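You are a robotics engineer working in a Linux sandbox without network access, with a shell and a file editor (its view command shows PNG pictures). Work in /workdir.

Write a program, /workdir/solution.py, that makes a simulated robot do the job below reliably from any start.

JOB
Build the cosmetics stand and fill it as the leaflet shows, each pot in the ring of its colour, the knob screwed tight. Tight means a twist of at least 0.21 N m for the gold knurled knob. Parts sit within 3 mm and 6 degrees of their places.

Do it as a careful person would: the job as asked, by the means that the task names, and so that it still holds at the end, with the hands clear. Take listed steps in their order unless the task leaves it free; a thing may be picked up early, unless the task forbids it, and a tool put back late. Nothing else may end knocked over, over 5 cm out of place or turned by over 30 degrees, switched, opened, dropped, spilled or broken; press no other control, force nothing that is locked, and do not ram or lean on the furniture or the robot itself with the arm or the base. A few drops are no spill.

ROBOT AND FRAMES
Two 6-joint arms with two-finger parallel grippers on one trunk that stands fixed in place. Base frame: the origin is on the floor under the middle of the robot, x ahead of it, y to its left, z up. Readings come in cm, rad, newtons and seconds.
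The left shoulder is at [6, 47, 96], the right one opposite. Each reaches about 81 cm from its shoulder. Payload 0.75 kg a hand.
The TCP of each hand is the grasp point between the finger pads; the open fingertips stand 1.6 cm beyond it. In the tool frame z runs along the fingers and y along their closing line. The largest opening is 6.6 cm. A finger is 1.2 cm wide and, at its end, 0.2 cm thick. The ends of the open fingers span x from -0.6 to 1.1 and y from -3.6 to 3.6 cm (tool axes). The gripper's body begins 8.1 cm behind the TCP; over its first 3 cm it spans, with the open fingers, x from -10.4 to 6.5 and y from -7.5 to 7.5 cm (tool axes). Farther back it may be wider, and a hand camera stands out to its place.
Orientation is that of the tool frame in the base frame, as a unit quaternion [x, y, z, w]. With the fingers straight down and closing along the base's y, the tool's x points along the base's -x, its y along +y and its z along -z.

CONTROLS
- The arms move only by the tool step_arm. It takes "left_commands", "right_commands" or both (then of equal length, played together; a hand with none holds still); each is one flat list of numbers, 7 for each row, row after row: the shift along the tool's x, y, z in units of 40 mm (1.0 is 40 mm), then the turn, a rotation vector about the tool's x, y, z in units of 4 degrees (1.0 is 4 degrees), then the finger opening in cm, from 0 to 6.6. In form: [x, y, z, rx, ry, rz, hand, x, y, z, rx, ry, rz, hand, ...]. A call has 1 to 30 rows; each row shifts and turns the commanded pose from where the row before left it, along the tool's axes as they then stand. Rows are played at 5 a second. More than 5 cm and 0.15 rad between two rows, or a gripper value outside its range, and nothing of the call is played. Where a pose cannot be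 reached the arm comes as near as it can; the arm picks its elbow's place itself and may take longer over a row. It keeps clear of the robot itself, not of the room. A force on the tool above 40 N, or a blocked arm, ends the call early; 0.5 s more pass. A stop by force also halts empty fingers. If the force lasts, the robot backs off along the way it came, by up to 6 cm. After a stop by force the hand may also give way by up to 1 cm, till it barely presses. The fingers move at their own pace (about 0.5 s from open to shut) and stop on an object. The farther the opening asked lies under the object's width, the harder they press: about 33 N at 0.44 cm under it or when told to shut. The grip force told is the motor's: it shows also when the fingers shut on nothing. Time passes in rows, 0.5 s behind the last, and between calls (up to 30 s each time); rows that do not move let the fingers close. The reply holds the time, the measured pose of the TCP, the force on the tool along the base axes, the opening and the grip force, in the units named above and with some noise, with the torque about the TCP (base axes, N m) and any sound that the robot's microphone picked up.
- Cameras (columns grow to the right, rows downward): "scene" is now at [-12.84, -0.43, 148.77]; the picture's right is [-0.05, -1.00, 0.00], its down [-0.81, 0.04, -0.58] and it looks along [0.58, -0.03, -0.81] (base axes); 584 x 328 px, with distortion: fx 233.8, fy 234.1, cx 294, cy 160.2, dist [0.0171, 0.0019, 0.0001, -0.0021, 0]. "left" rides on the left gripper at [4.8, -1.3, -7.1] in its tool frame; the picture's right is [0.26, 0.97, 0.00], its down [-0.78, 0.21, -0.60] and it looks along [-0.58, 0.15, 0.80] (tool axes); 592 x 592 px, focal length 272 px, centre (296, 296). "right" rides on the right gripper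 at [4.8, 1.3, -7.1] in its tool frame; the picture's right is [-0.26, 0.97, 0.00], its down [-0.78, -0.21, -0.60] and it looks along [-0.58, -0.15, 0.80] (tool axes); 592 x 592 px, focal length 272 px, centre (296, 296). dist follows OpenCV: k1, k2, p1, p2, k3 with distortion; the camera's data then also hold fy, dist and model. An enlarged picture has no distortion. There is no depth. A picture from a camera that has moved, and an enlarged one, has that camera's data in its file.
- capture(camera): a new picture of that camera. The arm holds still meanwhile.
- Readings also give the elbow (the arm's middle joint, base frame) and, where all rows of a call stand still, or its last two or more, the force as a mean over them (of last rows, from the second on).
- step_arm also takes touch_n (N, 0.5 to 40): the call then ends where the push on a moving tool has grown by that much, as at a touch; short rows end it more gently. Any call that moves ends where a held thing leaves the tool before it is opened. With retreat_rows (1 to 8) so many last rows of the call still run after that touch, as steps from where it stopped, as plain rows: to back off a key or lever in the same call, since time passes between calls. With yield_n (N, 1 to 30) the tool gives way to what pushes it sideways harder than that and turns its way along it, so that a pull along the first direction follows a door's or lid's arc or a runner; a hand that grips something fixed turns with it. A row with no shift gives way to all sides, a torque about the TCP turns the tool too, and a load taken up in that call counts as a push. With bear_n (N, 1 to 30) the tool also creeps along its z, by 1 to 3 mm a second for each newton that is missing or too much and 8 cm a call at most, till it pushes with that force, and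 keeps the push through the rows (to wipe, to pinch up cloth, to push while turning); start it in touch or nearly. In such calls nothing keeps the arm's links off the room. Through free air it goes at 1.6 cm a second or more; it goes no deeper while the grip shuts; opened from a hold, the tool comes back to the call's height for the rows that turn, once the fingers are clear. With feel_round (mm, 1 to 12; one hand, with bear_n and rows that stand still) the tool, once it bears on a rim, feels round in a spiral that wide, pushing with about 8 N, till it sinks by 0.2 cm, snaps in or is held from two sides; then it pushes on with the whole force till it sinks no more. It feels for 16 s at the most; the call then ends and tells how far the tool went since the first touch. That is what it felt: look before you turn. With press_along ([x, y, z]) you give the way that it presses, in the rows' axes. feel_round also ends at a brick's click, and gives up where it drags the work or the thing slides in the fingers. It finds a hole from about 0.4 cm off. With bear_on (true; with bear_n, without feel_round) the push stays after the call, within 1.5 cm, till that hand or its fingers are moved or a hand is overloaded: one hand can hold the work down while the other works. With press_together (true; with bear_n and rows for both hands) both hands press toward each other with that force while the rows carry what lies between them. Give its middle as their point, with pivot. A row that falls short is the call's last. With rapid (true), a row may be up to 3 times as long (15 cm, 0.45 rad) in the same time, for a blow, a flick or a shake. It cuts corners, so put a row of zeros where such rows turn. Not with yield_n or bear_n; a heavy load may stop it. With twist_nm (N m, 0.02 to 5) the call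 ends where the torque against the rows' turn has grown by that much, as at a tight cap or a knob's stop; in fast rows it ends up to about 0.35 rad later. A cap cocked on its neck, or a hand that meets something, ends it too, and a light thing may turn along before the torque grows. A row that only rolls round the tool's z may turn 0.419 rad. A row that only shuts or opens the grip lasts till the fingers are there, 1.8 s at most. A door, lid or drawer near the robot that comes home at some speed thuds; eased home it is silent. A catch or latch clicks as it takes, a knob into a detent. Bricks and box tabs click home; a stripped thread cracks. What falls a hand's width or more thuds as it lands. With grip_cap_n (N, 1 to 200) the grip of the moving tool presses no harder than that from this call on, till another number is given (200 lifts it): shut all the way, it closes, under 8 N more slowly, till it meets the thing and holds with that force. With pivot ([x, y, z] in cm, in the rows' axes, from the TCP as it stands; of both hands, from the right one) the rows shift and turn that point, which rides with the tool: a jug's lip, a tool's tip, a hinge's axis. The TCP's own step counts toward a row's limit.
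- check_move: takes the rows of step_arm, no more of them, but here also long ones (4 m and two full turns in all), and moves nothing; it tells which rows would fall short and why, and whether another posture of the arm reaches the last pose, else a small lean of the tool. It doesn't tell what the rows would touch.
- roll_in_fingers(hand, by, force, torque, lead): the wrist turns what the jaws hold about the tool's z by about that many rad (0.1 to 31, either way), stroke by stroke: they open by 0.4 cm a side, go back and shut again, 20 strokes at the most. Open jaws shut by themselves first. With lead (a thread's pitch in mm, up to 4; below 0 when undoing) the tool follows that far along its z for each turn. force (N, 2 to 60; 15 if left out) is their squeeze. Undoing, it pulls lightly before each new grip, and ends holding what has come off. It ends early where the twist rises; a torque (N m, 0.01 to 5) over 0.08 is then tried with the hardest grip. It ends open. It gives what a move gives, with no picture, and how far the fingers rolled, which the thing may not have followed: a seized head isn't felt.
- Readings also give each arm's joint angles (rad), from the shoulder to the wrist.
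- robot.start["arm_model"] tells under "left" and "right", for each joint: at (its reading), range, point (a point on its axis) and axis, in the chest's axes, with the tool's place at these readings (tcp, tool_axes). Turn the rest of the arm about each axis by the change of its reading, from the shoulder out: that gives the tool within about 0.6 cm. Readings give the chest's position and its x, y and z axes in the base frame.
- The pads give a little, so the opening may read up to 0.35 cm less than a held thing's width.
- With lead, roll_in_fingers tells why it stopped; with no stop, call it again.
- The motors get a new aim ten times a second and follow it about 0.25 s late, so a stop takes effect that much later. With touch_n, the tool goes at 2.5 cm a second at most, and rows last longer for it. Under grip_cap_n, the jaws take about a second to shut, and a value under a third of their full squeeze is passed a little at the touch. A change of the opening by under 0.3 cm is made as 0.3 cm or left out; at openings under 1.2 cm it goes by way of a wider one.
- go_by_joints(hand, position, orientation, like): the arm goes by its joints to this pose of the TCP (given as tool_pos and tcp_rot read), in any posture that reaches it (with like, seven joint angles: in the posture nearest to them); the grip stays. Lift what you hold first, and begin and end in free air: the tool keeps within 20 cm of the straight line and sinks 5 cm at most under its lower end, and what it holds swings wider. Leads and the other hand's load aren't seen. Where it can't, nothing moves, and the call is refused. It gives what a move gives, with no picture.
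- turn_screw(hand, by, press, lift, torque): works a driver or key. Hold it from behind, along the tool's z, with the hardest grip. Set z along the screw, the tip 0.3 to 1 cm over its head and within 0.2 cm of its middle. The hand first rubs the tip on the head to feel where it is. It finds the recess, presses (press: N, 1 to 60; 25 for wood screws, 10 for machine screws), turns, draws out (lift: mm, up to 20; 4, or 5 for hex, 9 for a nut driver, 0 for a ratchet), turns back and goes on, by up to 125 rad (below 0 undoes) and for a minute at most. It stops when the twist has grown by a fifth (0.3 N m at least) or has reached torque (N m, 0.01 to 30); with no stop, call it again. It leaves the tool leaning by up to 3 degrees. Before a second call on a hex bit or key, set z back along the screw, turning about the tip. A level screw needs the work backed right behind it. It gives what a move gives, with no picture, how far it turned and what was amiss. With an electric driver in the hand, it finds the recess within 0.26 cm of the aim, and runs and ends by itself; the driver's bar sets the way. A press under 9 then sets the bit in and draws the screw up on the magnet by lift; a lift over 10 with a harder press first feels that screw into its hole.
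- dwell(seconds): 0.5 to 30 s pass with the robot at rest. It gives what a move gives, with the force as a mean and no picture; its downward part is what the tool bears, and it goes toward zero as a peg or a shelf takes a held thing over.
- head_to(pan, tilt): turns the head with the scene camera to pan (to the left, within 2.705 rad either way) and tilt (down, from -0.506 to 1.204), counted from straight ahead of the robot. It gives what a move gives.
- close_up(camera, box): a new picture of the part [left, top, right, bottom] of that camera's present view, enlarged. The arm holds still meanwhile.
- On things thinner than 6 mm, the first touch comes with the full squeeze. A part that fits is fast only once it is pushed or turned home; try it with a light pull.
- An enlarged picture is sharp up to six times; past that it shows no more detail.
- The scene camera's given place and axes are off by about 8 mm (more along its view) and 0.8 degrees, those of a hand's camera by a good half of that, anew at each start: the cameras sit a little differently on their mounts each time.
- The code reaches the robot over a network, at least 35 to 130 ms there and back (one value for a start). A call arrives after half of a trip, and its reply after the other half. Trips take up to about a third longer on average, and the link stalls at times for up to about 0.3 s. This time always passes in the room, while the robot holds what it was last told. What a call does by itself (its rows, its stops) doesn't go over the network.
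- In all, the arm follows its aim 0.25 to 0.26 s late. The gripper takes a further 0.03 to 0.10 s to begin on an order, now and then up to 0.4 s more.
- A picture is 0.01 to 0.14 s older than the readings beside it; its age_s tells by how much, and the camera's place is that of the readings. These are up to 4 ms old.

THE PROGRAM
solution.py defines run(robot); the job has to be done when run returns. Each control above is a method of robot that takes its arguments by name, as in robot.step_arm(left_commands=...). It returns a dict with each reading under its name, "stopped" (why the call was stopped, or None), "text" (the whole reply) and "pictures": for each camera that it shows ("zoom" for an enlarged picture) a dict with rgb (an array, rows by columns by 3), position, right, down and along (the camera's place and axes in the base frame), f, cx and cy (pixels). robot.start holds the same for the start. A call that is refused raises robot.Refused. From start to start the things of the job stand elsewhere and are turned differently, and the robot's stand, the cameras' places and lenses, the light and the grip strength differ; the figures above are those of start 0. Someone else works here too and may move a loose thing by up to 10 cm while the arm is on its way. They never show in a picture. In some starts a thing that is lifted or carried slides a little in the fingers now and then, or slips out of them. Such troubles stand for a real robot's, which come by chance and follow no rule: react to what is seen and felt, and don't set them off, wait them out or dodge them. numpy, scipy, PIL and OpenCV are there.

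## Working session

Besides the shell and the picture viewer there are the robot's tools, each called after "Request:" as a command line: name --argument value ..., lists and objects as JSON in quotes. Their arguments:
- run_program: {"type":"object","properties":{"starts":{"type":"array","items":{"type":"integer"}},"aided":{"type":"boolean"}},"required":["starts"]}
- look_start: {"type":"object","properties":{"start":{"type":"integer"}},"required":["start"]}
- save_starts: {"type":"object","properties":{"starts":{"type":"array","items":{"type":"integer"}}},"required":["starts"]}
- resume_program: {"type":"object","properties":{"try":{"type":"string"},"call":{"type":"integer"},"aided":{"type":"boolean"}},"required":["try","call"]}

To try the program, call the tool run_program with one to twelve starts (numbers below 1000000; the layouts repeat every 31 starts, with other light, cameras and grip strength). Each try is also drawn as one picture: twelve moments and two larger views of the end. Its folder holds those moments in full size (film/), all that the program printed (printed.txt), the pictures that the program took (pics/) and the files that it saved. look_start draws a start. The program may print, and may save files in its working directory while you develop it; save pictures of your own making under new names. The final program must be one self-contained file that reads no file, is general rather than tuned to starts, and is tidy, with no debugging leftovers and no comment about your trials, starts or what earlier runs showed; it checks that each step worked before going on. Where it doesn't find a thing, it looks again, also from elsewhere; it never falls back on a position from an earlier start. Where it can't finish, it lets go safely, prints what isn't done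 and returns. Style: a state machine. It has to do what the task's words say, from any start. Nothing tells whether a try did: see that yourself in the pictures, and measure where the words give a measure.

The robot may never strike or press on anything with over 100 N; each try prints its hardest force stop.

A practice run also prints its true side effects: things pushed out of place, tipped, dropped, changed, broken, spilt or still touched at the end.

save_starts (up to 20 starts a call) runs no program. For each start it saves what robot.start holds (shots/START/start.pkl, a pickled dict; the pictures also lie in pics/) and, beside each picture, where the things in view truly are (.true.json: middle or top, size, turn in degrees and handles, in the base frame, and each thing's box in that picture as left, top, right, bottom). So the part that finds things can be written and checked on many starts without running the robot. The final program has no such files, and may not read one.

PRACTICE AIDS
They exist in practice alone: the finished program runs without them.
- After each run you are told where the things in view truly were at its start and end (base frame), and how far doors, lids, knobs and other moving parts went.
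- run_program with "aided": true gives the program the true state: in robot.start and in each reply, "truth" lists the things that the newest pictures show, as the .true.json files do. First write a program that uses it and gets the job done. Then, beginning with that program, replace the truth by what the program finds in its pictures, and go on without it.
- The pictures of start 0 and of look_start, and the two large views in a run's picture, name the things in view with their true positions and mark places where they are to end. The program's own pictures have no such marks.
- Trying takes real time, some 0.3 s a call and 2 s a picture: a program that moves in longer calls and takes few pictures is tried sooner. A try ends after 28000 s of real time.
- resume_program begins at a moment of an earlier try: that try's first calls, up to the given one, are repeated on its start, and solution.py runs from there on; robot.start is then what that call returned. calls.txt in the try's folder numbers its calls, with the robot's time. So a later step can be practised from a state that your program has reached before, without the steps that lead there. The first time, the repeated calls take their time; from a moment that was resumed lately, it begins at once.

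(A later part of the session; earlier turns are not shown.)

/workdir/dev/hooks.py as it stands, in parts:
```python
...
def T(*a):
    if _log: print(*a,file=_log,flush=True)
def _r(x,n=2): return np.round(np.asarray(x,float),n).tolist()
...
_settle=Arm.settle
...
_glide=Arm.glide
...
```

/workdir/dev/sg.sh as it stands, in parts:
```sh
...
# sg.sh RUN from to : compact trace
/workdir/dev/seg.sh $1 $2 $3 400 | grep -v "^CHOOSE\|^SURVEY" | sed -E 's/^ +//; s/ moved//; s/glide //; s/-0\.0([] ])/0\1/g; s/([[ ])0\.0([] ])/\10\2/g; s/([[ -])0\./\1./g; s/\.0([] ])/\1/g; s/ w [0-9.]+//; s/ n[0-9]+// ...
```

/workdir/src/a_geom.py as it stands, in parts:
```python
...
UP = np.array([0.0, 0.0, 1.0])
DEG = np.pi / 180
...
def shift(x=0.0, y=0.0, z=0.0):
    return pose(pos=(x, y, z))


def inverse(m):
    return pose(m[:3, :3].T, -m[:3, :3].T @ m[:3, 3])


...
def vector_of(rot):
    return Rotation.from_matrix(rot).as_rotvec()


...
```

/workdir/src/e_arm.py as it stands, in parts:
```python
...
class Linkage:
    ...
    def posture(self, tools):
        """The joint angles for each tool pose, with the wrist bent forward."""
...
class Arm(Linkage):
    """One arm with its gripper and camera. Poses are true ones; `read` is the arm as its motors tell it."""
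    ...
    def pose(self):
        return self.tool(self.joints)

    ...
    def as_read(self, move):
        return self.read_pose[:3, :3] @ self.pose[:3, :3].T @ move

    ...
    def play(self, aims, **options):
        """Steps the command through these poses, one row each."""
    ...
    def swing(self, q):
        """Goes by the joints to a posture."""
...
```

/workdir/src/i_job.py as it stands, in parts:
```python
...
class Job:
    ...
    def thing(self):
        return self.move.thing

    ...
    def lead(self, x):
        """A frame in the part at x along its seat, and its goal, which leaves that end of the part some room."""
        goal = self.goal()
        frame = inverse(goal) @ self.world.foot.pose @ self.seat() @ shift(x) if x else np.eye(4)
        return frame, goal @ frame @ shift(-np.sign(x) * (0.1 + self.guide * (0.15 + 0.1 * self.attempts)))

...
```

Request:
resume_program --try "038_start41" --call 715

```text
start 41: the program ran to its end; ended at 1156 s after 81 calls; force stops 3, the hardest at 40 N; side effects: tiers fin3 is still touched; picture: runs/039_start41/film.png
truly, at the start (base frame, cm): cream stand foot middle [58.0, 5.8, 85.3], turned -90.0 degrees; grooved cream column middle [37.0, 8.8, 77.5], turned 29.0 degrees; small green pot middle [46.7, -37.6, 76.0], turned -178.0 degrees; pink divider middle [65.0, -9.2, 78.0], turned 0.0 degrees; red lipstick middle [53.7, -40.1, 77.6], turned -112.0 degrees; small blue pot middle [70.0, -38.9, 76.1], turned 58.0 degrees; pink divider middle [65.0, -13.2, 78.0], turned 0.0 degrees; red lipstick middle [62.6, -33.0, 78.6], turned 75.0 degrees; small yellow pot middle [39.0, 1.6, 76.1], turned -5.0 degrees; pink divider middle [65.0, -17.2, 78.0], turned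 0.0 degrees; red lipstick middle [60.7, -28.7, 78.6], turned -45.0 degrees; small purple pot middle [54.9, -36.6, 76.0], turned -2.0 degrees; pink divider middle [65.0, -21.2, 78.0], turned 0.0 degrees; red lipstick middle [45.3, -25.0, 78.6], turned 102.0 degrees; cream lipstick tray middle [72.8, 38.8, 76.2], turned -5.0 degrees; gold spacer middle [42.5, 15.8, 78.3], turned -177.0 degrees
truly, at the end (base frame, cm): cream stand foot middle [49.3, 1.4, 85.3], turned -176.0 degrees; grooved cream column middle [49.3, 1.5, 79.5], turned -86.0 degrees; small green pot middle [45.6, -2.8, 78.1], turned -180.0 degrees; pink divider middle [65.0, -9.2, 78.0], turned 0.0 degrees; small blue pot middle [53.6, -2.3, 78.1], turned 139.0 degrees; pink divider middle [65.0, -13.2, 78.0], turned 0.0 degrees; red lipstick middle [62.6, -33.0, 78.6], turned 75.0 degrees; small yellow pot middle [53.1, 5.7, 78.1], turned -76.0 degrees; pink divider middle [49.6, -3.7, 79.0], turned 93.0 degrees; red lipstick middle [60.7, -28.7, 78.6], turned -45.0 degrees; small purple pot middle [45.1, 5.2, 78.1], turned 34.0 degrees; pink divider middle [43.1, 1.4, 87.6], turned 2.0 degrees; red lipstick middle [45.3, -25.0, 78.6], turned 102.0 degrees; cream lipstick tray middle [72.9, 38.8, 76.2], turned -5.0 degrees; gold spacer middle [42.5, 15.8, 78.3], turned -177.0 degrees; pink top dish middle [55.6, 35.0, 75.8], turned 67.0 degrees
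not done: 3 x divider, 1 x tray, 4 x lipstick, 1 x spacer, 1 x dish, 1 x washer, 1 x knob
```

```bash
cd /workdir; sed -E 's/, / /g; s/-0\.0([] ])/0\1/g; s/([[ -])0\./\1./g; s/\.0([] ])/\1/g' runs/039_start41/trace.txt | sed 's/ dq.*//' | head -90
```

```text
resumed /workdir/runs/038_start41/snap/0715_LINE_UP.pk time 1059.7
q [1.11 .67 1.19 -.73 1.01 1.4] down
trial 0
  p5 miss [-.19 -.26 .4] [-.4 .3 -.1] lag [2.4 18.9 -10 7.5 -.8 -2.2]
  p5 miss [.03 -.19 -.16] [-.4 .3 -.1] lag [.6 12.4 -3.5 7.9 -2 -3.8]
  p5 miss [.05  -.02] [-.5 .3 .1] lag [1 17 -11.1 8.6 3 -4.3]
  p5 miss [.08 .05 -.06] [-.4 .3 -.1] lag [-.4 16.9 -12.6 10 1 -8.3]
  p5 miss [-.01 -.11 .23] [-.5 .3 ] lag [-.4 17.1 -4.6 6 -2.8 -.5]
  p5 miss [-.06 -.01 .03] [-.7 .4 0] lag [.4 17.9 -8.2 9.2 1.3 -5.6]
  p5 miss [-.09 .06 -.06] [-.5 .3 -.1] lag [2.5 16.1 -6.1 6.7 .2 -1.9]
  dwell miss [-.06 .11 -.14] [-.4 .3 -.1] lag [2.2 15.6 -7.9 8.1 -.1 -3.4]
  dwell miss [-.05 .12 -.19] [-.4 .3 -.1] lag [2.1 15.5 -9.4 8.9 1.1 -4.8]
  p2 miss [-.05 .01 -.2] [-.7 .4 -.1] lag [1.3 19 -7 8.3 -.7 -5.1]
  p2 miss [-.04 .01 -.41] [-.8 .4 -.1] lag [1.8 22.3 -10.1 7.8 1.3 -5]
  p2 miss [-.02  -.85] [-.7 .4 ] lag [1.4 20.4 -11.3 9.5 2.2 -5.5]
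  p2 miss [.01 -.02 -1.21] [-.5 .3 .1] lag [1.3 18.7 -9.2 7.1 .3 -1.4]
  p5 miss [-.07 .5 -.47] [1.5 -.5 .4] lag [-4.2 -9.3 -26.8 14.6 8.2 -7.3]
trial 1
  p5 miss [-.46 -.16 1.98] [-1.8 .5 -.5] lag [3.8 16 -9.6 1.4 .1 2.6]
  p5 miss [-.11 -.17 .4] [-.6 .3 .2] lag [4.5 22.7 -11.4 4 7.3 .4]
  p5 miss [.08 -.03 -.06] [.1 .2 -.2] lag [.8 19.2 -9.2 9.5 2.5 -7.3]
  p5 miss [.06 .09 -.15] [.2 .1 -.2] lag [1.1 19.4 -13.1 9.1 3.4 -8.2]
  p5 miss [.07 .04 -.1] [.2 .2 -.2] lag [-.4 20.3 -18.3 13.3 6.1 -14]
  p5 miss [-.12 .19 -.04] [.3 .1 -.3] lag [3.7 21.4 -19.8 10.8 6.7 -9]
  p5 miss [.11 -.06 .06] [.3 .1 -.3] lag [.3 21.3 -17.6 10.5 3.1 -10.3]
  dwell miss [.12 -.07 .03] [.4 .1 -.2] lag [.1 21.2 -18.5 10.8 4.4 -9.2]
  dwell miss [.12 -.06 ] [.5  -.2] lag [0 19.6 -16 10 1.5 -7.7]
  p2 miss [.1 -.13 -.21] [.3 .1 -.1] lag [.6 22.3 -18 9.8 5.3 -8.3]
  p2 miss [.11 -.13 -.48] [.3 .2 -.3] lag [-.6 21 -16.2 12.5 1.8 -11.6]
  p2 miss [.1 -.21 -.76] [.1 .2 -.3] lag [-.2 21.6 -16.8 12 5.1 -14.2]
  p2 miss [.12 -.24 -1.08] [.1 .1 -.2] lag [.4 21.7 -16.5 9.5 5.5 -10.4]
  p5 miss [.02 .8 -.37] [2.1 -.8 ] lag [-4.1 -7.1 -32.8 16.1 13.1 -16.5]
trial 2
  p5 miss [-.3 -.07 1.9] [-1.1 .4 -.6] lag [-.3 14.2 -10.9 5.5 -7.9 -3.1]
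  p5 miss [-.1 -.26 .52] [-.8 .3 0] lag [-.4 19.7 -6.6 6.2 -4.5 -6.7]
  p5 miss [-.01 .03 -.21] [.3 .1 .2] lag [-.7 17.3 -10 10.1 -1.4 -6]
  p5 miss [-.03 .13 -.18] [.5 -.1 .1] lag [.7 15.3 -9.3 8.1 -3.7 -3.1]
  p5 miss [-.03 .01 -.02] [.5 .1 .1] lag [-.2 14.8 -9.2 11.4 -3.5 -5.7]
  p5 miss [.02 -.03 .09] [.4 .1 .3] lag [-.3 17.6 -11.1 10.5 -1.7 -3.6]
  p5 miss [.02 -.08 .1] [.3 .1 .2] lag [-.8 17.7 -8.6 9.3 -2.9 -4.5]
  dwell miss [.03 -.05 .06] [.4 .1 .2] lag [-1.3 16.5 -7.7 9.9 -4.8 -4.7]
  dwell miss [.02 -.07 .01] [.3 .1 .3] lag [-.6 17.4 -11.2 10.3 .1 -4.6]
  p2 miss [.01 -.12 -.13] [.1 .2 .2] lag [-1.2 18.8 -9.4 11.3 -1.9 -8.3]
  p2 miss [.02 -.16 -.42] [.1 .1 .3] lag [-.1 20.3 -10.6 8.4 .8 -4.6]
  p2 miss [.02 -.19 -.72] [.1 .1 .3] lag [-.1 19.7 -9.5 8.2 .4 -4.2]
  p2 miss [.02 -.17 -1.13] [.1 .1 .3] lag [.1 19.6 -13.1 9.8 3.3 -7]
  p5 miss [-.12 .96 .03] [1.4 -.5 .7] lag [-6.4 -10 -14.7 15.5 8.2 -11.9]
steps
  p5 miss [-.09 .43 1.41] [-.7 0 -.4] lag [.5 21.9 -23.3 3.3 -1.2 -.4]
  p5 miss [-.14 -.29 .21] [-.4 .3 -.1] lag [-.5 16.6 -9.4 5 -3.1 -3.9]
  p5 miss [-.11 -.11 -.18] [-.2 .2 -.2] lag [.4 8.2 -.4 3 -7 -.5]
joint 0
  p1 miss [-.08 -.13 -.2] [-.2 .2 -.2] lag [1.7 7.7 -.3 3.3 -7.2 -1.4]
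  p1 miss [.04 -.24 -.41] [-.2 .3 .2] lag [.8 7.7 -9.5 9.9 2.3 -7.3]
  p1 miss [.19 -.29 -.45] [-.2 .3 .2] lag [-.2 8.3 -12.1 11.3 1.9 -11.3]
  p1 miss [.23 -.33 -.46] [-.3 .3 .2] lag [1.3 9.3 -14.4 11.7 4.5 -13.3]
  p1 miss [.4 -.48 -.48] [-.3 .3 .3] lag [-.9 7.8 -12.2 12 2.1 -14.5]
  p1 miss [.48 -.52 -.54] [-.2 .2 .7] lag [.8 8.7 -14.3 9 4.3 -8.1]
joint 1
  p1 miss [.48 -.52 -.55] [-.2 .2 .7] lag [.8 10.6 -14.5 9.1 4.5 -8.3]
  p1 miss [.5 -.56 -.57] [-.3 .1 .6] lag [1 12.3 -13.6 6.4 5.1 -8.8]
  p1 miss [.54 -.53 -.74] [-.3 .1 .6] lag [.6 13.9 -18.8 8.9 9.2 -13.6]
  p1 miss [.54 -.48 -.78] [0 .2 .7] lag [-.2 15.3 -20.3 12.4 8 -12]
  p1 miss [.54 -.49 -.78] [0 .2 .7] lag [-.2 17 -19.8 12.3 7.8 -11.9]
  p1 miss [.61 -.28 -.95] [.5 .1 .6] lag [-.9 17 -20.6 12.7 .6 -8.9]
joint 2
  p1 miss [.61 -.29 -.95] [.5 .1 .6] lag [-.9 16.7 -22 12.6 .4 -8.8]
  p1 miss [.6 -.29 -.93] [.5 .1 .6] lag [-.7 16.8 -23.5 12.3 .1 -8.2]
  p1 miss [.6 -.38 -.92] [.1 .1 .3] lag [-1.1 16.3 -24.6 12 2.5 -17.6]
  p1 miss [.64 -.43 -.92] [.1 .1 .4] lag [-2 16.1 -26.1 11.8 2.5 -16.3]
  p1 miss [.52 -.58 -.67] [0 .3 .5] lag [-2.4 14.3 -19.2 13.8 -.7 -14.4]
  p1 miss [.49 -.61 -.68] [.1 .3 .4] lag [-2.6 11.1 -15.7 13.2 -4.4 -12.2]
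joint 3
  p1 miss [.57 -.82 -.71] [-.4 .2 .7] lag [-2.5 13.7 -20.1 11.3 6.7 -12.5]
  p1 miss [.58 -.83 -.72] [-.4 .1 .7] lag [-2.1 13.2 -18.4 10.5 5.8 -10]
  p1 miss [.63 -.81 -.76] [-.3 .1 .7] lag [-3.2 12.7 -18.7 13.3 3.9 -11.2]
  p1 miss [.64 -.78 -.79] [-.2 -.1 .7] lag [-2.8 11.4 -15.5 11.8 .5 -7.3]
  p1 miss [.64 -.78 -.79] [-.2 -.1 .7] lag [-2.8 11.4 -15.6 13.8 .5 -7.3]
  p1 miss [.64 -.78 -.79] [-.2 -.1 .7] lag [-2.9 11.4 -15.6 15.9 .6 -7.3]
joint 4
  p1 miss [.69 -.79 -.85] [-.3 -.2 .6] lag [-2.9 12 -17.8 14.2 4.7 -9.9]
  p1 miss [.69 -.79 -.86] [-.3 -.2 .6] lag [-2.9 11.9 -17.9 14.3 6.9 -10.1]
  p1 miss [.71 -.71 -.91] [-.2 -.2 .6] lag [-3 12.7 -21.1 15.6 8.8 -11.5]
  p1 miss [.74 -.71 -.95] [-.2 -.3 .7] lag [-2.7 13.2 -22.3 13.4 11.9 -8.6]
  p1 miss [.75 -.7 -.96] [-.2 -.3 .7] lag [-2.8 13.5 -23.4 13.7 14.3 -9.2]
  p1 miss [.81 -.49 -1.04] [.1 -.5 .2] lag [-2.7 11 -18.7 9.2 4.6 -8.7]
joint 5
  p1 miss [.81 -.49 -1.04] [.1 -.5 .2] lag [-2.7 11 -18.7 9.2 4.6 -6.7]
  p1 miss [.8 -.49 -1.03] [.1 -.5 .2] lag [-2.6 11 -18.2 9.1 4.4 -4.2]
  p1 miss [.8 -.49 -1.03] [.1 -.5 .2] lag [-2.6 11 -18.2 9.1 4.4 -2.2]
```

```bash
cd /workdir && cat > dev/opt.py <<'E'
def _exp(job):
    import numpy as np
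    arm=job.arm; kind=job.thing.kind; job.guide=0; rng=np.random.default_rng(0)
    frame,goal=job.lead(kind.mouths[0][0]); frame=job.hold@frame; target=shift(z=kind.depth+1.5)@goal
    def miss(): return (inverse(target)@arm.pose@frame)
    for gain,step,rows in [(0,.25,1),(.5,.25,1),(.8,.25,1),(1.,.25,1),(.8,.25,2),(.8,.4,2),(.8,.15,1)]:
      for trial in range(3):
        _glide(arm,UP*2.5+np.r_[rng.normal(size=2)*.5,0])
        _settle(arm,frame,shift(z=1.8)@target,(.15,.15,.4),rounds=3)
        xs=[];ys=[];zs=[]
        for k in range(8):
            m=miss()[:3,3]; xs.append(m[0]); ys.append(m[1]); zs.append(m[2])
            if m[2]<0: break
            mv=(target-arm.pose@frame)[:3,3]*(gain,gain,0)-UP*step
            a=arm.aim; arm.play([shift(*arm.as_read(mv)*(i+1)/rows)@a for i in range(rows)])
        T(gain,step,rows,'x',np.round(np.array(xs)*100).astype(int).tolist(),'y',np.round(np.array(ys)*100).astype(int).tolist(),'z',_r(zs[0],1),_r(zs[-1],1),_r(vector_of(miss()[:3,:3])/DEG,1))
    T('by joints')
    _glide(arm,UP*2.5)
    _settle(arm,frame,shift(z=1.8)@target,(.15,.15,.4),rounds=3)
    q=arm.read.posture(arm.aim); target=shift(z=1.8)@target
    for k in range(8):
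        t=arm.robot.last['time']
        arm.swing(q-Arm.BACK_OFF*(1,1,-1,1,1,1)); arm.swing(q); m=miss()
        T(_r(m[:3,3]),_r(vector_of(m[:3,:3])/DEG,1),_r((q-arm.read.posture(arm.read_pose))*1000,1),round(arm.robot.last['time']-t,1))
    raise SystemExit
def _p(job):
    try: _exp(job)
    except SystemExit: pass
OPT=dict(resume='/workdir/runs/038_start41/snap/0715_LINE_UP.pk',patch=_p,stop=lambda j,s:True)
E
```

```text
(no output)
```

Request:
resume_program --try "038_start41" --call 715

```text
start 41: the program ran to its end; ended at 1322 s after 245 calls; force stops 0; side effects: tiers fin3 is still touched; picture: runs/040_start41/film.png
truly, at the start (base frame, cm): cream stand foot middle [58.0, 5.8, 85.3], turned -90.0 degrees; grooved cream column middle [37.0, 8.8, 77.5], turned 29.0 degrees; small green pot middle [46.7, -37.6, 76.0], turned -178.0 degrees; pink divider middle [65.0, -9.2, 78.0], turned 0.0 degrees; red lipstick middle [53.7, -40.1, 77.6], turned -112.0 degrees; small blue pot middle [70.0, -38.9, 76.1], turned 58.0 degrees; pink divider middle [65.0, -13.2, 78.0], turned 0.0 degrees; red lipstick middle [62.6, -33.0, 78.6], turned 75.0 degrees; small yellow pot middle [39.0, 1.6, 76.1], turned -5.0 degrees; pink divider middle [65.0, -17.2, 78.0], turned 0.0 degrees; red lipstick middle [60.7, -28.7, 78.6], turned -45.0 degrees; small purple pot middle [54.9, -36.6, 76.0], turned -2.0 degrees; pink divider middle [65.0, -21.2, 78.0], turned 0.0 degrees; red lipstick middle [45.3, -25.0, 78.6], turned 102.0 degrees; cream lipstick tray middle [72.8, 38.8, 76.2], turned -5.0 degrees; gold spacer middle [42.5, 15.8, 78.3], turned -177.0 degrees
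truly, at the end (base frame, cm): cream stand foot middle [49.3, 1.4, 85.3], turned -176.0 degrees; grooved cream column middle [49.3, 1.5, 79.5], turned -86.0 degrees; small green pot middle [45.6, -2.8, 78.1], turned -180.0 degrees; pink divider middle [65.0, -9.2, 78.0], turned 0.0 degrees; small blue pot middle [53.6, -2.3, 78.1], turned 139.0 degrees; pink divider middle [65.0, -13.2, 78.0], turned 0.0 degrees; red lipstick middle [62.6, -33.0, 78.6], turned 75.0 degrees; small yellow pot middle [53.1, 5.7, 78.1], turned -76.0 degrees; pink divider middle [49.6, -3.7, 79.0], turned 93.0 degrees; red lipstick middle [60.7, -28.7, 78.6], turned -45.0 degrees; small purple pot middle [45.1, 5.2, 78.1], turned 34.0 degrees; pink divider middle [43.6, 0.7, 87.5], turned 2.0 degrees; red lipstick middle [45.3, -25.0, 78.6], turned 102.0 degrees; cream lipstick tray middle [72.9, 38.8, 76.2], turned -5.0 degrees; gold spacer middle [42.5, 15.8, 78.3], turned -177.0 degrees; pink top dish middle [55.6, 35.0, 75.8], turned 67.0 degrees
not done: 3 x divider, 1 x tray, 4 x lipstick, 1 x spacer, 1 x dish, 1 x washer, 1 x knob
```

```bash
cd /workdir; sed -E 's/, / /g; s/-0\.0([] ])/0\1/g; s/([[ -])0\./\1./g; s/\.0([] ])/\1/g' runs/040_start41/trace.txt
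```

```text
resumed /workdir/runs/038_start41/snap/0715_LINE_UP.pk time 1059.7
0 .25 1 x [-4 -6 -6 -5 -7 -7 -4 -6] y [-3 -6 -6 -6 -13 -10 -16 -10] z 2 .3 [-.3 .4 .3]
0 .25 1 x [5 5 5 3 2 6 5 9] y [7 2 3 -1 0 0 -1 -2] z 1.6 .1 [-.1 .2 -.2]
0 .25 1 x [4 4 -1 -3 -1 1 -3 1] y [-2 -2 -10 -15 -13 -12 -18 -19] z 1.8 .1 [.1 .2 .1]
0.5 .25 1 x [4 5 3 9 8 5 -1 -2] y [-11 -13 -15 -3 -11 -18 -3 -4] z 1.8 .3 [0 -.1 .1]
0.5 .25 1 x [5 5 -1 5 8 9 7] y [1 -8 -14 -5 -2 -2 -7] z 1.4 0 [ .1 .2]
0.5 .25 1 x [-7 -1 -2 1 0 0 7 6] y [-10 0 -8 2 -3 -15 -5 -1] z 1.9 .4 [-.2 .2 .2]
0.8 .25 1 x [-1 -3 -6 0 2 0 9 12] y [-4 -7 -15 0 -3 -4 4 10] z 1.9 .1 [.3 -.2 .3]
0.8 .25 1 x [5 4 10 9 1 -1 -8 -6] y [11 12 10 9 -9 -14 -27 -25] z 1.7 -.2 [.4 -.2 .2]
0.8 .25 1 x [7 2 12 7 6 2 -7 -5] y [-8 -25 -14 2 -4 -8 -5 3] z 2.1 .5 [-.3 .7 .4]
1 .25 1 x [-10 9 10 9 5 3] y [14 5 6 9 0 -10] z 1.8 0 [.5 -.3 .2]
1 .25 1 x [-1 0 -1 -1 1 6 4 4] y [0 0 -2 -3 -10 -4 -10 -15] z 2.1 .5 [0 -.1 ]
1 .25 1 x [6 5 -1 1 12 -2 -2 -4] y [2 -2 -13 -17 -4 -2 3 5] z 1.8 .2 [-.3 .3 -.1]
0.8 .25 2 x [6 11 5 4 6 7 11 9] y [-13 -8 -14 -2 3 5 11 18] z 1.9 -.4 [.6 -.3 .4]
0.8 .25 2 x [1 8 11 9 8 4 -4 -1] y [10 8 9 5 0 -9 -30 -27] z 1.8 -.1 [0 .2 .4]
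0.8 .25 2 x [-2 0 -1 0 1 5 6 5] y [7 7 -2 -8 -7 -5 -9 -11] z 1.8 0 [.1 .2 0]
0.8 .4 2 x [-16 -1 10 10 11 13] y [-3 -4 -3 -12 -4 -7] z 1.9 -.2 [-.2 .1 .2]
0.8 .4 2 x [10 7 1 4 11 11] y [2 -7 -15 -14 -4 -1] z 1.7 -.4 [.2 -.3 .3]
0.8 .4 2 x [4 3 10 7 4 9] y [9 8 1 -10 -23 -12] z 1.7 -.2 [ .3 .2]
0.8 .15 1 x [-6 -1 -2 1 9 5 7 5] y [-3 -3 -8 -6 0 -8 -5 -12] z 2 1.1 [-.6 .3 .2]
0.8 .15 1 x [-7 -5 -4 0 3 6 7 8] y [-2 1 2 -1 -2 -1 2 0] z 1.8 1 [-.3 .3 0]
0.8 .15 1 x [4 2 2 8 7 -4 -6 -11] y [2 3 7 11 14 -6 -11 -18] z 1.8 .7 [.1 -.2 0]
by joints
[.45 .5 -2.03] [1.6 -1.1 -.1] [2.8 -6.9 -17.4 -4.7 -1.9 2.8] 1.7
[.49 .39 -2.05] [1.2 -1.2 -.2] [2.9 -6.5 -17.8 -7.7 2.2 -1.3] 1.8
[.48 .45 -2.07] [1.3 -1.1 -.3] [2.1 -6 -20.8 -3.3 2.2 -4.9] 1.7
[.49 .5 -2.07] [1.6 -1.1 -.2] [2 -7.2 -18.3 -4 -2.1 -.8] 1.8
[.45 .48 -2.04] [1.3 -.9 -.4] [2 -5.7 -21.6 -.7 2.1 -8.5] 1.7
[.41 .41 -2.04] [1.2 -1.1 -.1] [3.9 -6.4 -18.8 -5.4 4.4 -.3] 1.9
[.46 .49 -2.06] [1.4 -1.2 -.2] [3.6 -6.6 -18 -7.2 -.3 2] 1.8
[.43 .4 -1.99] [1.2 -.9 -.2] [2.3 -5.7 -19.8 -2 3.5 -5.4] 1.7
LINE_UP c960 t1322 real260 
END c960 t1322 real260
```

```bash
cd /workdir && echo "OPT={}" > dev/opt.py && wc -l src/*.py && cat build.sh && cat dev/hooks.py && ls runs | tail -20
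```

```text
   118 src/a_geom.py
   130 src/b_shape.py
   286 src/c_parts.py
   244 src/d_vision.py
   312 src/e_arm.py
   327 src/f_world.py
    58 src/g_cal.py
   397 src/h_plan.py
   625 src/i_job.py
  2497 total
#!/bin/sh
# build.sh [extra dev files...] -> solution.py
cd /workdir; cat src/*.py "$@" > solution.py; python3 -c "import ast;ast.parse(open('solution.py').read())"; wc -l solution.py


# ---- dev hooks: tracing, snapshots, resume
import pickle, os, time, sys
_T0=time.time()
class Proxy:
    def __init__(s,robot,n=0): s.r=robot; s.n=n; s.start=robot.start; s.Refused=robot.Refused; s.last=dict(robot.start); s.last.setdefault('time',-1)
    def __getattr__(s,k):
        def f(**a):
            s.n+=1; r=getattr(s.r,k)(**a); s.last=r if 'time' in r else s.last; return r
        return f
_KINDS=[FOOT]+[k for st in LEAFLET for k in st]
def _key(o):
    for i,k in enumerate(_KINDS):
        if o is k: return ('kind',i)
        if o is k.shape: return ('shape',i)
        if type(o) is Grip and o in PUSHES: return ('push',PUSHES.index(o))
        if type(o) is Grip:
            for j,g in enumerate(k.grips):
                if o is g: return ('grip',i,j)
class _P(pickle.Pickler):
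    def persistent_id(s,o):
        if type(o) is Proxy: return ('robot',)
        if type(o) in (Kind,Shape,Grip): return _key(o)
        if isinstance(o,type) and o.__module__==Job.__module__: return ('cls',o.__name__)
class _U(pickle.Unpickler):
    def persistent_load(s,p):
        if p[0]=='robot': return s.robot
        if p[0]=='cls': return globals()[p[1]]
        if p[0]=='push': return PUSHES[p[1]]
        k=_KINDS[p[1]]
        return k if p[0]=='kind' else k.shape if p[0]=='shape' else k.grips[min(p[2],len(k.grips)-1)]
_log=open('trace.txt','w') if os.getcwd().startswith('/workdir/runs') else None
def T(*a):
    if _log: print(*a,file=_log,flush=True)
def _r(x,n=2): return np.round(np.asarray(x,float),n).tolist()
def _desc(m):
    t=round(180-lean_of(m.pick.grip.tool)/DEG)
    if m.thing.kind is FOOT: return 'HAUL %s%d to (%.0f,%.0f) %+.0f'%(m.pick.arm.side[0],t,*m.put.place[:2,3],wrap(yaw_of(m.put.place)-yaw_of(m.pick.place))/DEG)
    return '%s%s %s%d cost %.1f from %s lean %d'%('' if m.onto_stand else 'ASIDE ',m.thing.kind.name,m.pick.arm.side[0],t,m.cost,_r(m.pick.place[:3,3],1),lean_of(m.pick.place)/DEG)
_n=[0]
def _wrap_fit(name):
    orig=getattr(Job,name)
    def f(self,arm,views,*a,**k):
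        th=a[0] if name=='sight' else self.world.foot; before=th.pose
        bodies=[(th.kind.shape,np.eye(4))] if name=='sight' else self.world.stand()
        others=(self.world.screens([th]) if name=='sight' else [(t.kind.shape,t.pose) for t in self.world.loose if t.pose is not None])+[arm.screen()]
        fit=None
        try:
            fit=orig(self,arm,views,*a,**k); return fit
        finally:
            _n[0]+=1; P=fit.pose if fit else before; st=step_between(before,P,apply(before,th.kind.middle))
            T('   fit%03d'%_n[0],th.kind.name,'m%.2f n%d'%(fit.match,fit.count) if fit else 'FAILED','moved',_r(st[:3]),_r(st[3:]/DEG,1),'doubt mm',_r(fit.doubt[:3]*10) if fit else '')
            os.makedirs('fits',exist_ok=True)
            with open('fits/%03d.pk'%_n[0],'wb') as o:
                _P(o).dump(dict(views=[(cv2.imencode('.png',v.rgb)[1],v.f,v.centre,v.pose,arm.pose) for v in views],name=th.kind.name,bodies=bodies,others=others[:-1] and [(s,p) for s,p in others if _key(s)],width=arm.width,side=arm.side,before=before,pose=P,match=fit and fit.match))
    setattr(Job,name,f)
_wrap_fit('sight'); _wrap_fit('sight_stand')
_settle=Arm.settle
def settle(self,frame,target,play,*a,**k):
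    n=self.robot.n; r=_settle(self,frame,target,play,*a,**k); m=inverse(target)@self.pose@frame
    T('   settle',r,'rounds',self.robot.n-n,'miss',_r(m[:3,3]),_r(vector_of(m[:3,:3])/DEG,1)); return r
Arm.settle=settle
_job=[None]
_glide=Arm.glide
def glide(self,*m,**k):
    a=self.pose; _glide(self,*m,**k); j=_job[0]; ex=''
    if j.hold is not None and j.move.onto_stand:
        d=inverse(j.goal())@j.held; ex='rel goal %s %s'%(_r(d[:3,3]),_r(vector_of(d[:3,:3])/DEG,1))
    T('   glide c%d'%self.robot.n,_r(sum(m)),'got',_r((self.pose-a)[:3,3]),'F',_r(self.robot.last[self.side+'_wrist_force'],0),'w',self.width,ex)
Arm.glide=glide
_steer=Arm.steer
def steer(self,t,**k):
    a=self.joints
    try: _steer(self,t,**k)
    finally: T('   steer c%d'%self.robot.n,'miss',_r((self.pose-t)[:3,3]),_r(vector_of((inverse(t)@self.pose)[:3,:3])/DEG,1),'dq',_r(self.joints-a,3),'F',_r(self.robot.last[self.side+'_wrist_force'],0))
Arm.steer=steer
_feel=Arm.feel
def feel(self,*a):
    try: _feel(self,*a)
    finally:
        j=_job[0]; d=inverse(j.goal())@j.held; t=self.robot.last['text']
        T('   feel c%d t%.0f'%(self.robot.n,self.robot.last['time']),'rel goal %s %s'%(_r(d[:3,3]),_r(vector_of(d[:3,:3])/DEG,1)),'F',_r(self.robot.last[self.side+'_wrist_force'],0),t.split('time:')[0].replace(chr(10),' ')[:400],'|',t.split(chr(10))[-1][:300])
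Arm.feel=feel
_roll=Arm.roll
def roll(self,a,*p,**k):
    r=_roll(self,a,*p,**k); j=_job[0]
    T('   roll c%d t%.0f'%(self.robot.n,self.robot.last['time']),_r(a),k,r,'q',_r(self.joints[5]),'twist',_r(self.twist),'F',_r(self.robot.last[self.side+'_wrist_force'],0),'h',_r(j.height()) if j.hold is not None else '',self.robot.last['stopped'] or '', *[v for k,v in self.robot.last.items() if 'sound' in k or 'hear' in k]); return r
Arm.roll=roll
_grip=Arm.grip
def grip(self,o,**k):
    a=self.pose; _grip(self,o,**k); T('   grip',o,'->',self.width,self.robot.last[self.side+'_grip_force'],'tool moved',_r((self.pose-a)[:3,3]))
Arm.grip=grip
def _wrap_state(st):
    name=st.name.lower(); orig=getattr(Job,name)
    def f(self):
        if self._depth: return orig(self)
        os.makedirs('snap',exist_ok=True)
        with open('snap/%04d_%s.pk'%(self.robot.n,st.name),'wb') as o:
            hw=self.head and self.head.whole
            if hw: hw._gaps=None; hw.tone=hw.slope=hw.facing=None
            _P(o).dump(dict(vars(self)))
        T('%s c%d t%.0f real%.0f'%(st.name,self.robot.n,self.robot.last['time'],time.time()-_T0),_desc(self.move) if name in('pick','haul','push') else '')
        if OPT.get('stop') and OPT['stop'](self,st): return None
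        self._depth=1
        try: return orig(self)
        except Trouble as e:
            T('  TROUBLE',e); raise
        finally: self._depth=0
    setattr(Job,name,f)
Job._depth=0
for _s in State: _wrap_state(_s)
OPT={}
if os.path.exists('/workdir/dev/opt.py'): exec(open('/workdir/dev/opt.py').read())
def run(robot):
    px=Proxy(robot)
    if robot.start.get('time',9)>0.5:
        f=OPT['resume']; px.n=int(os.path.basename(f)[:4]); u=_U(open(f,'rb')); u.robot=px; d=u.load()
        job=Job.__new__(Job); vars(job).update(dict(calibrated=True,failed=None,setbacks=0,guide=0,attempts=0)); vars(job).update(d); vars(job.world).setdefault('mirages',[]); job._depth=0; _job[0]=job
        for t in job.world.parts+[job.world.foot]: vars(t).setdefault('failures',Counter())
        T('resumed',f,'time',px.last['time'])
        for a in job.arms: a.take_readings(robot.start) if a.side+'_tool_pos' in robot.start else None
        if OPT.get('patch'): OPT['patch'](job)
        job.run(State[OPT.get('state') or os.path.basename(f)[5:-3]])
    else:
        job=_job[0]=Job(px); job.run()
    T('END c%d t%.0f real%.0f'%(px.n,px.last['time'],time.time()-_T0))
029_start0
030_start0
031_start0
032_start0
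033_start0
034_start0
035_start0
036_start0
037_start1
037_start2
037_start3
037_start4
038_start33
038_start34
038_start35
038_start40
038_start41
038_start46
039_start41
040_start41
```

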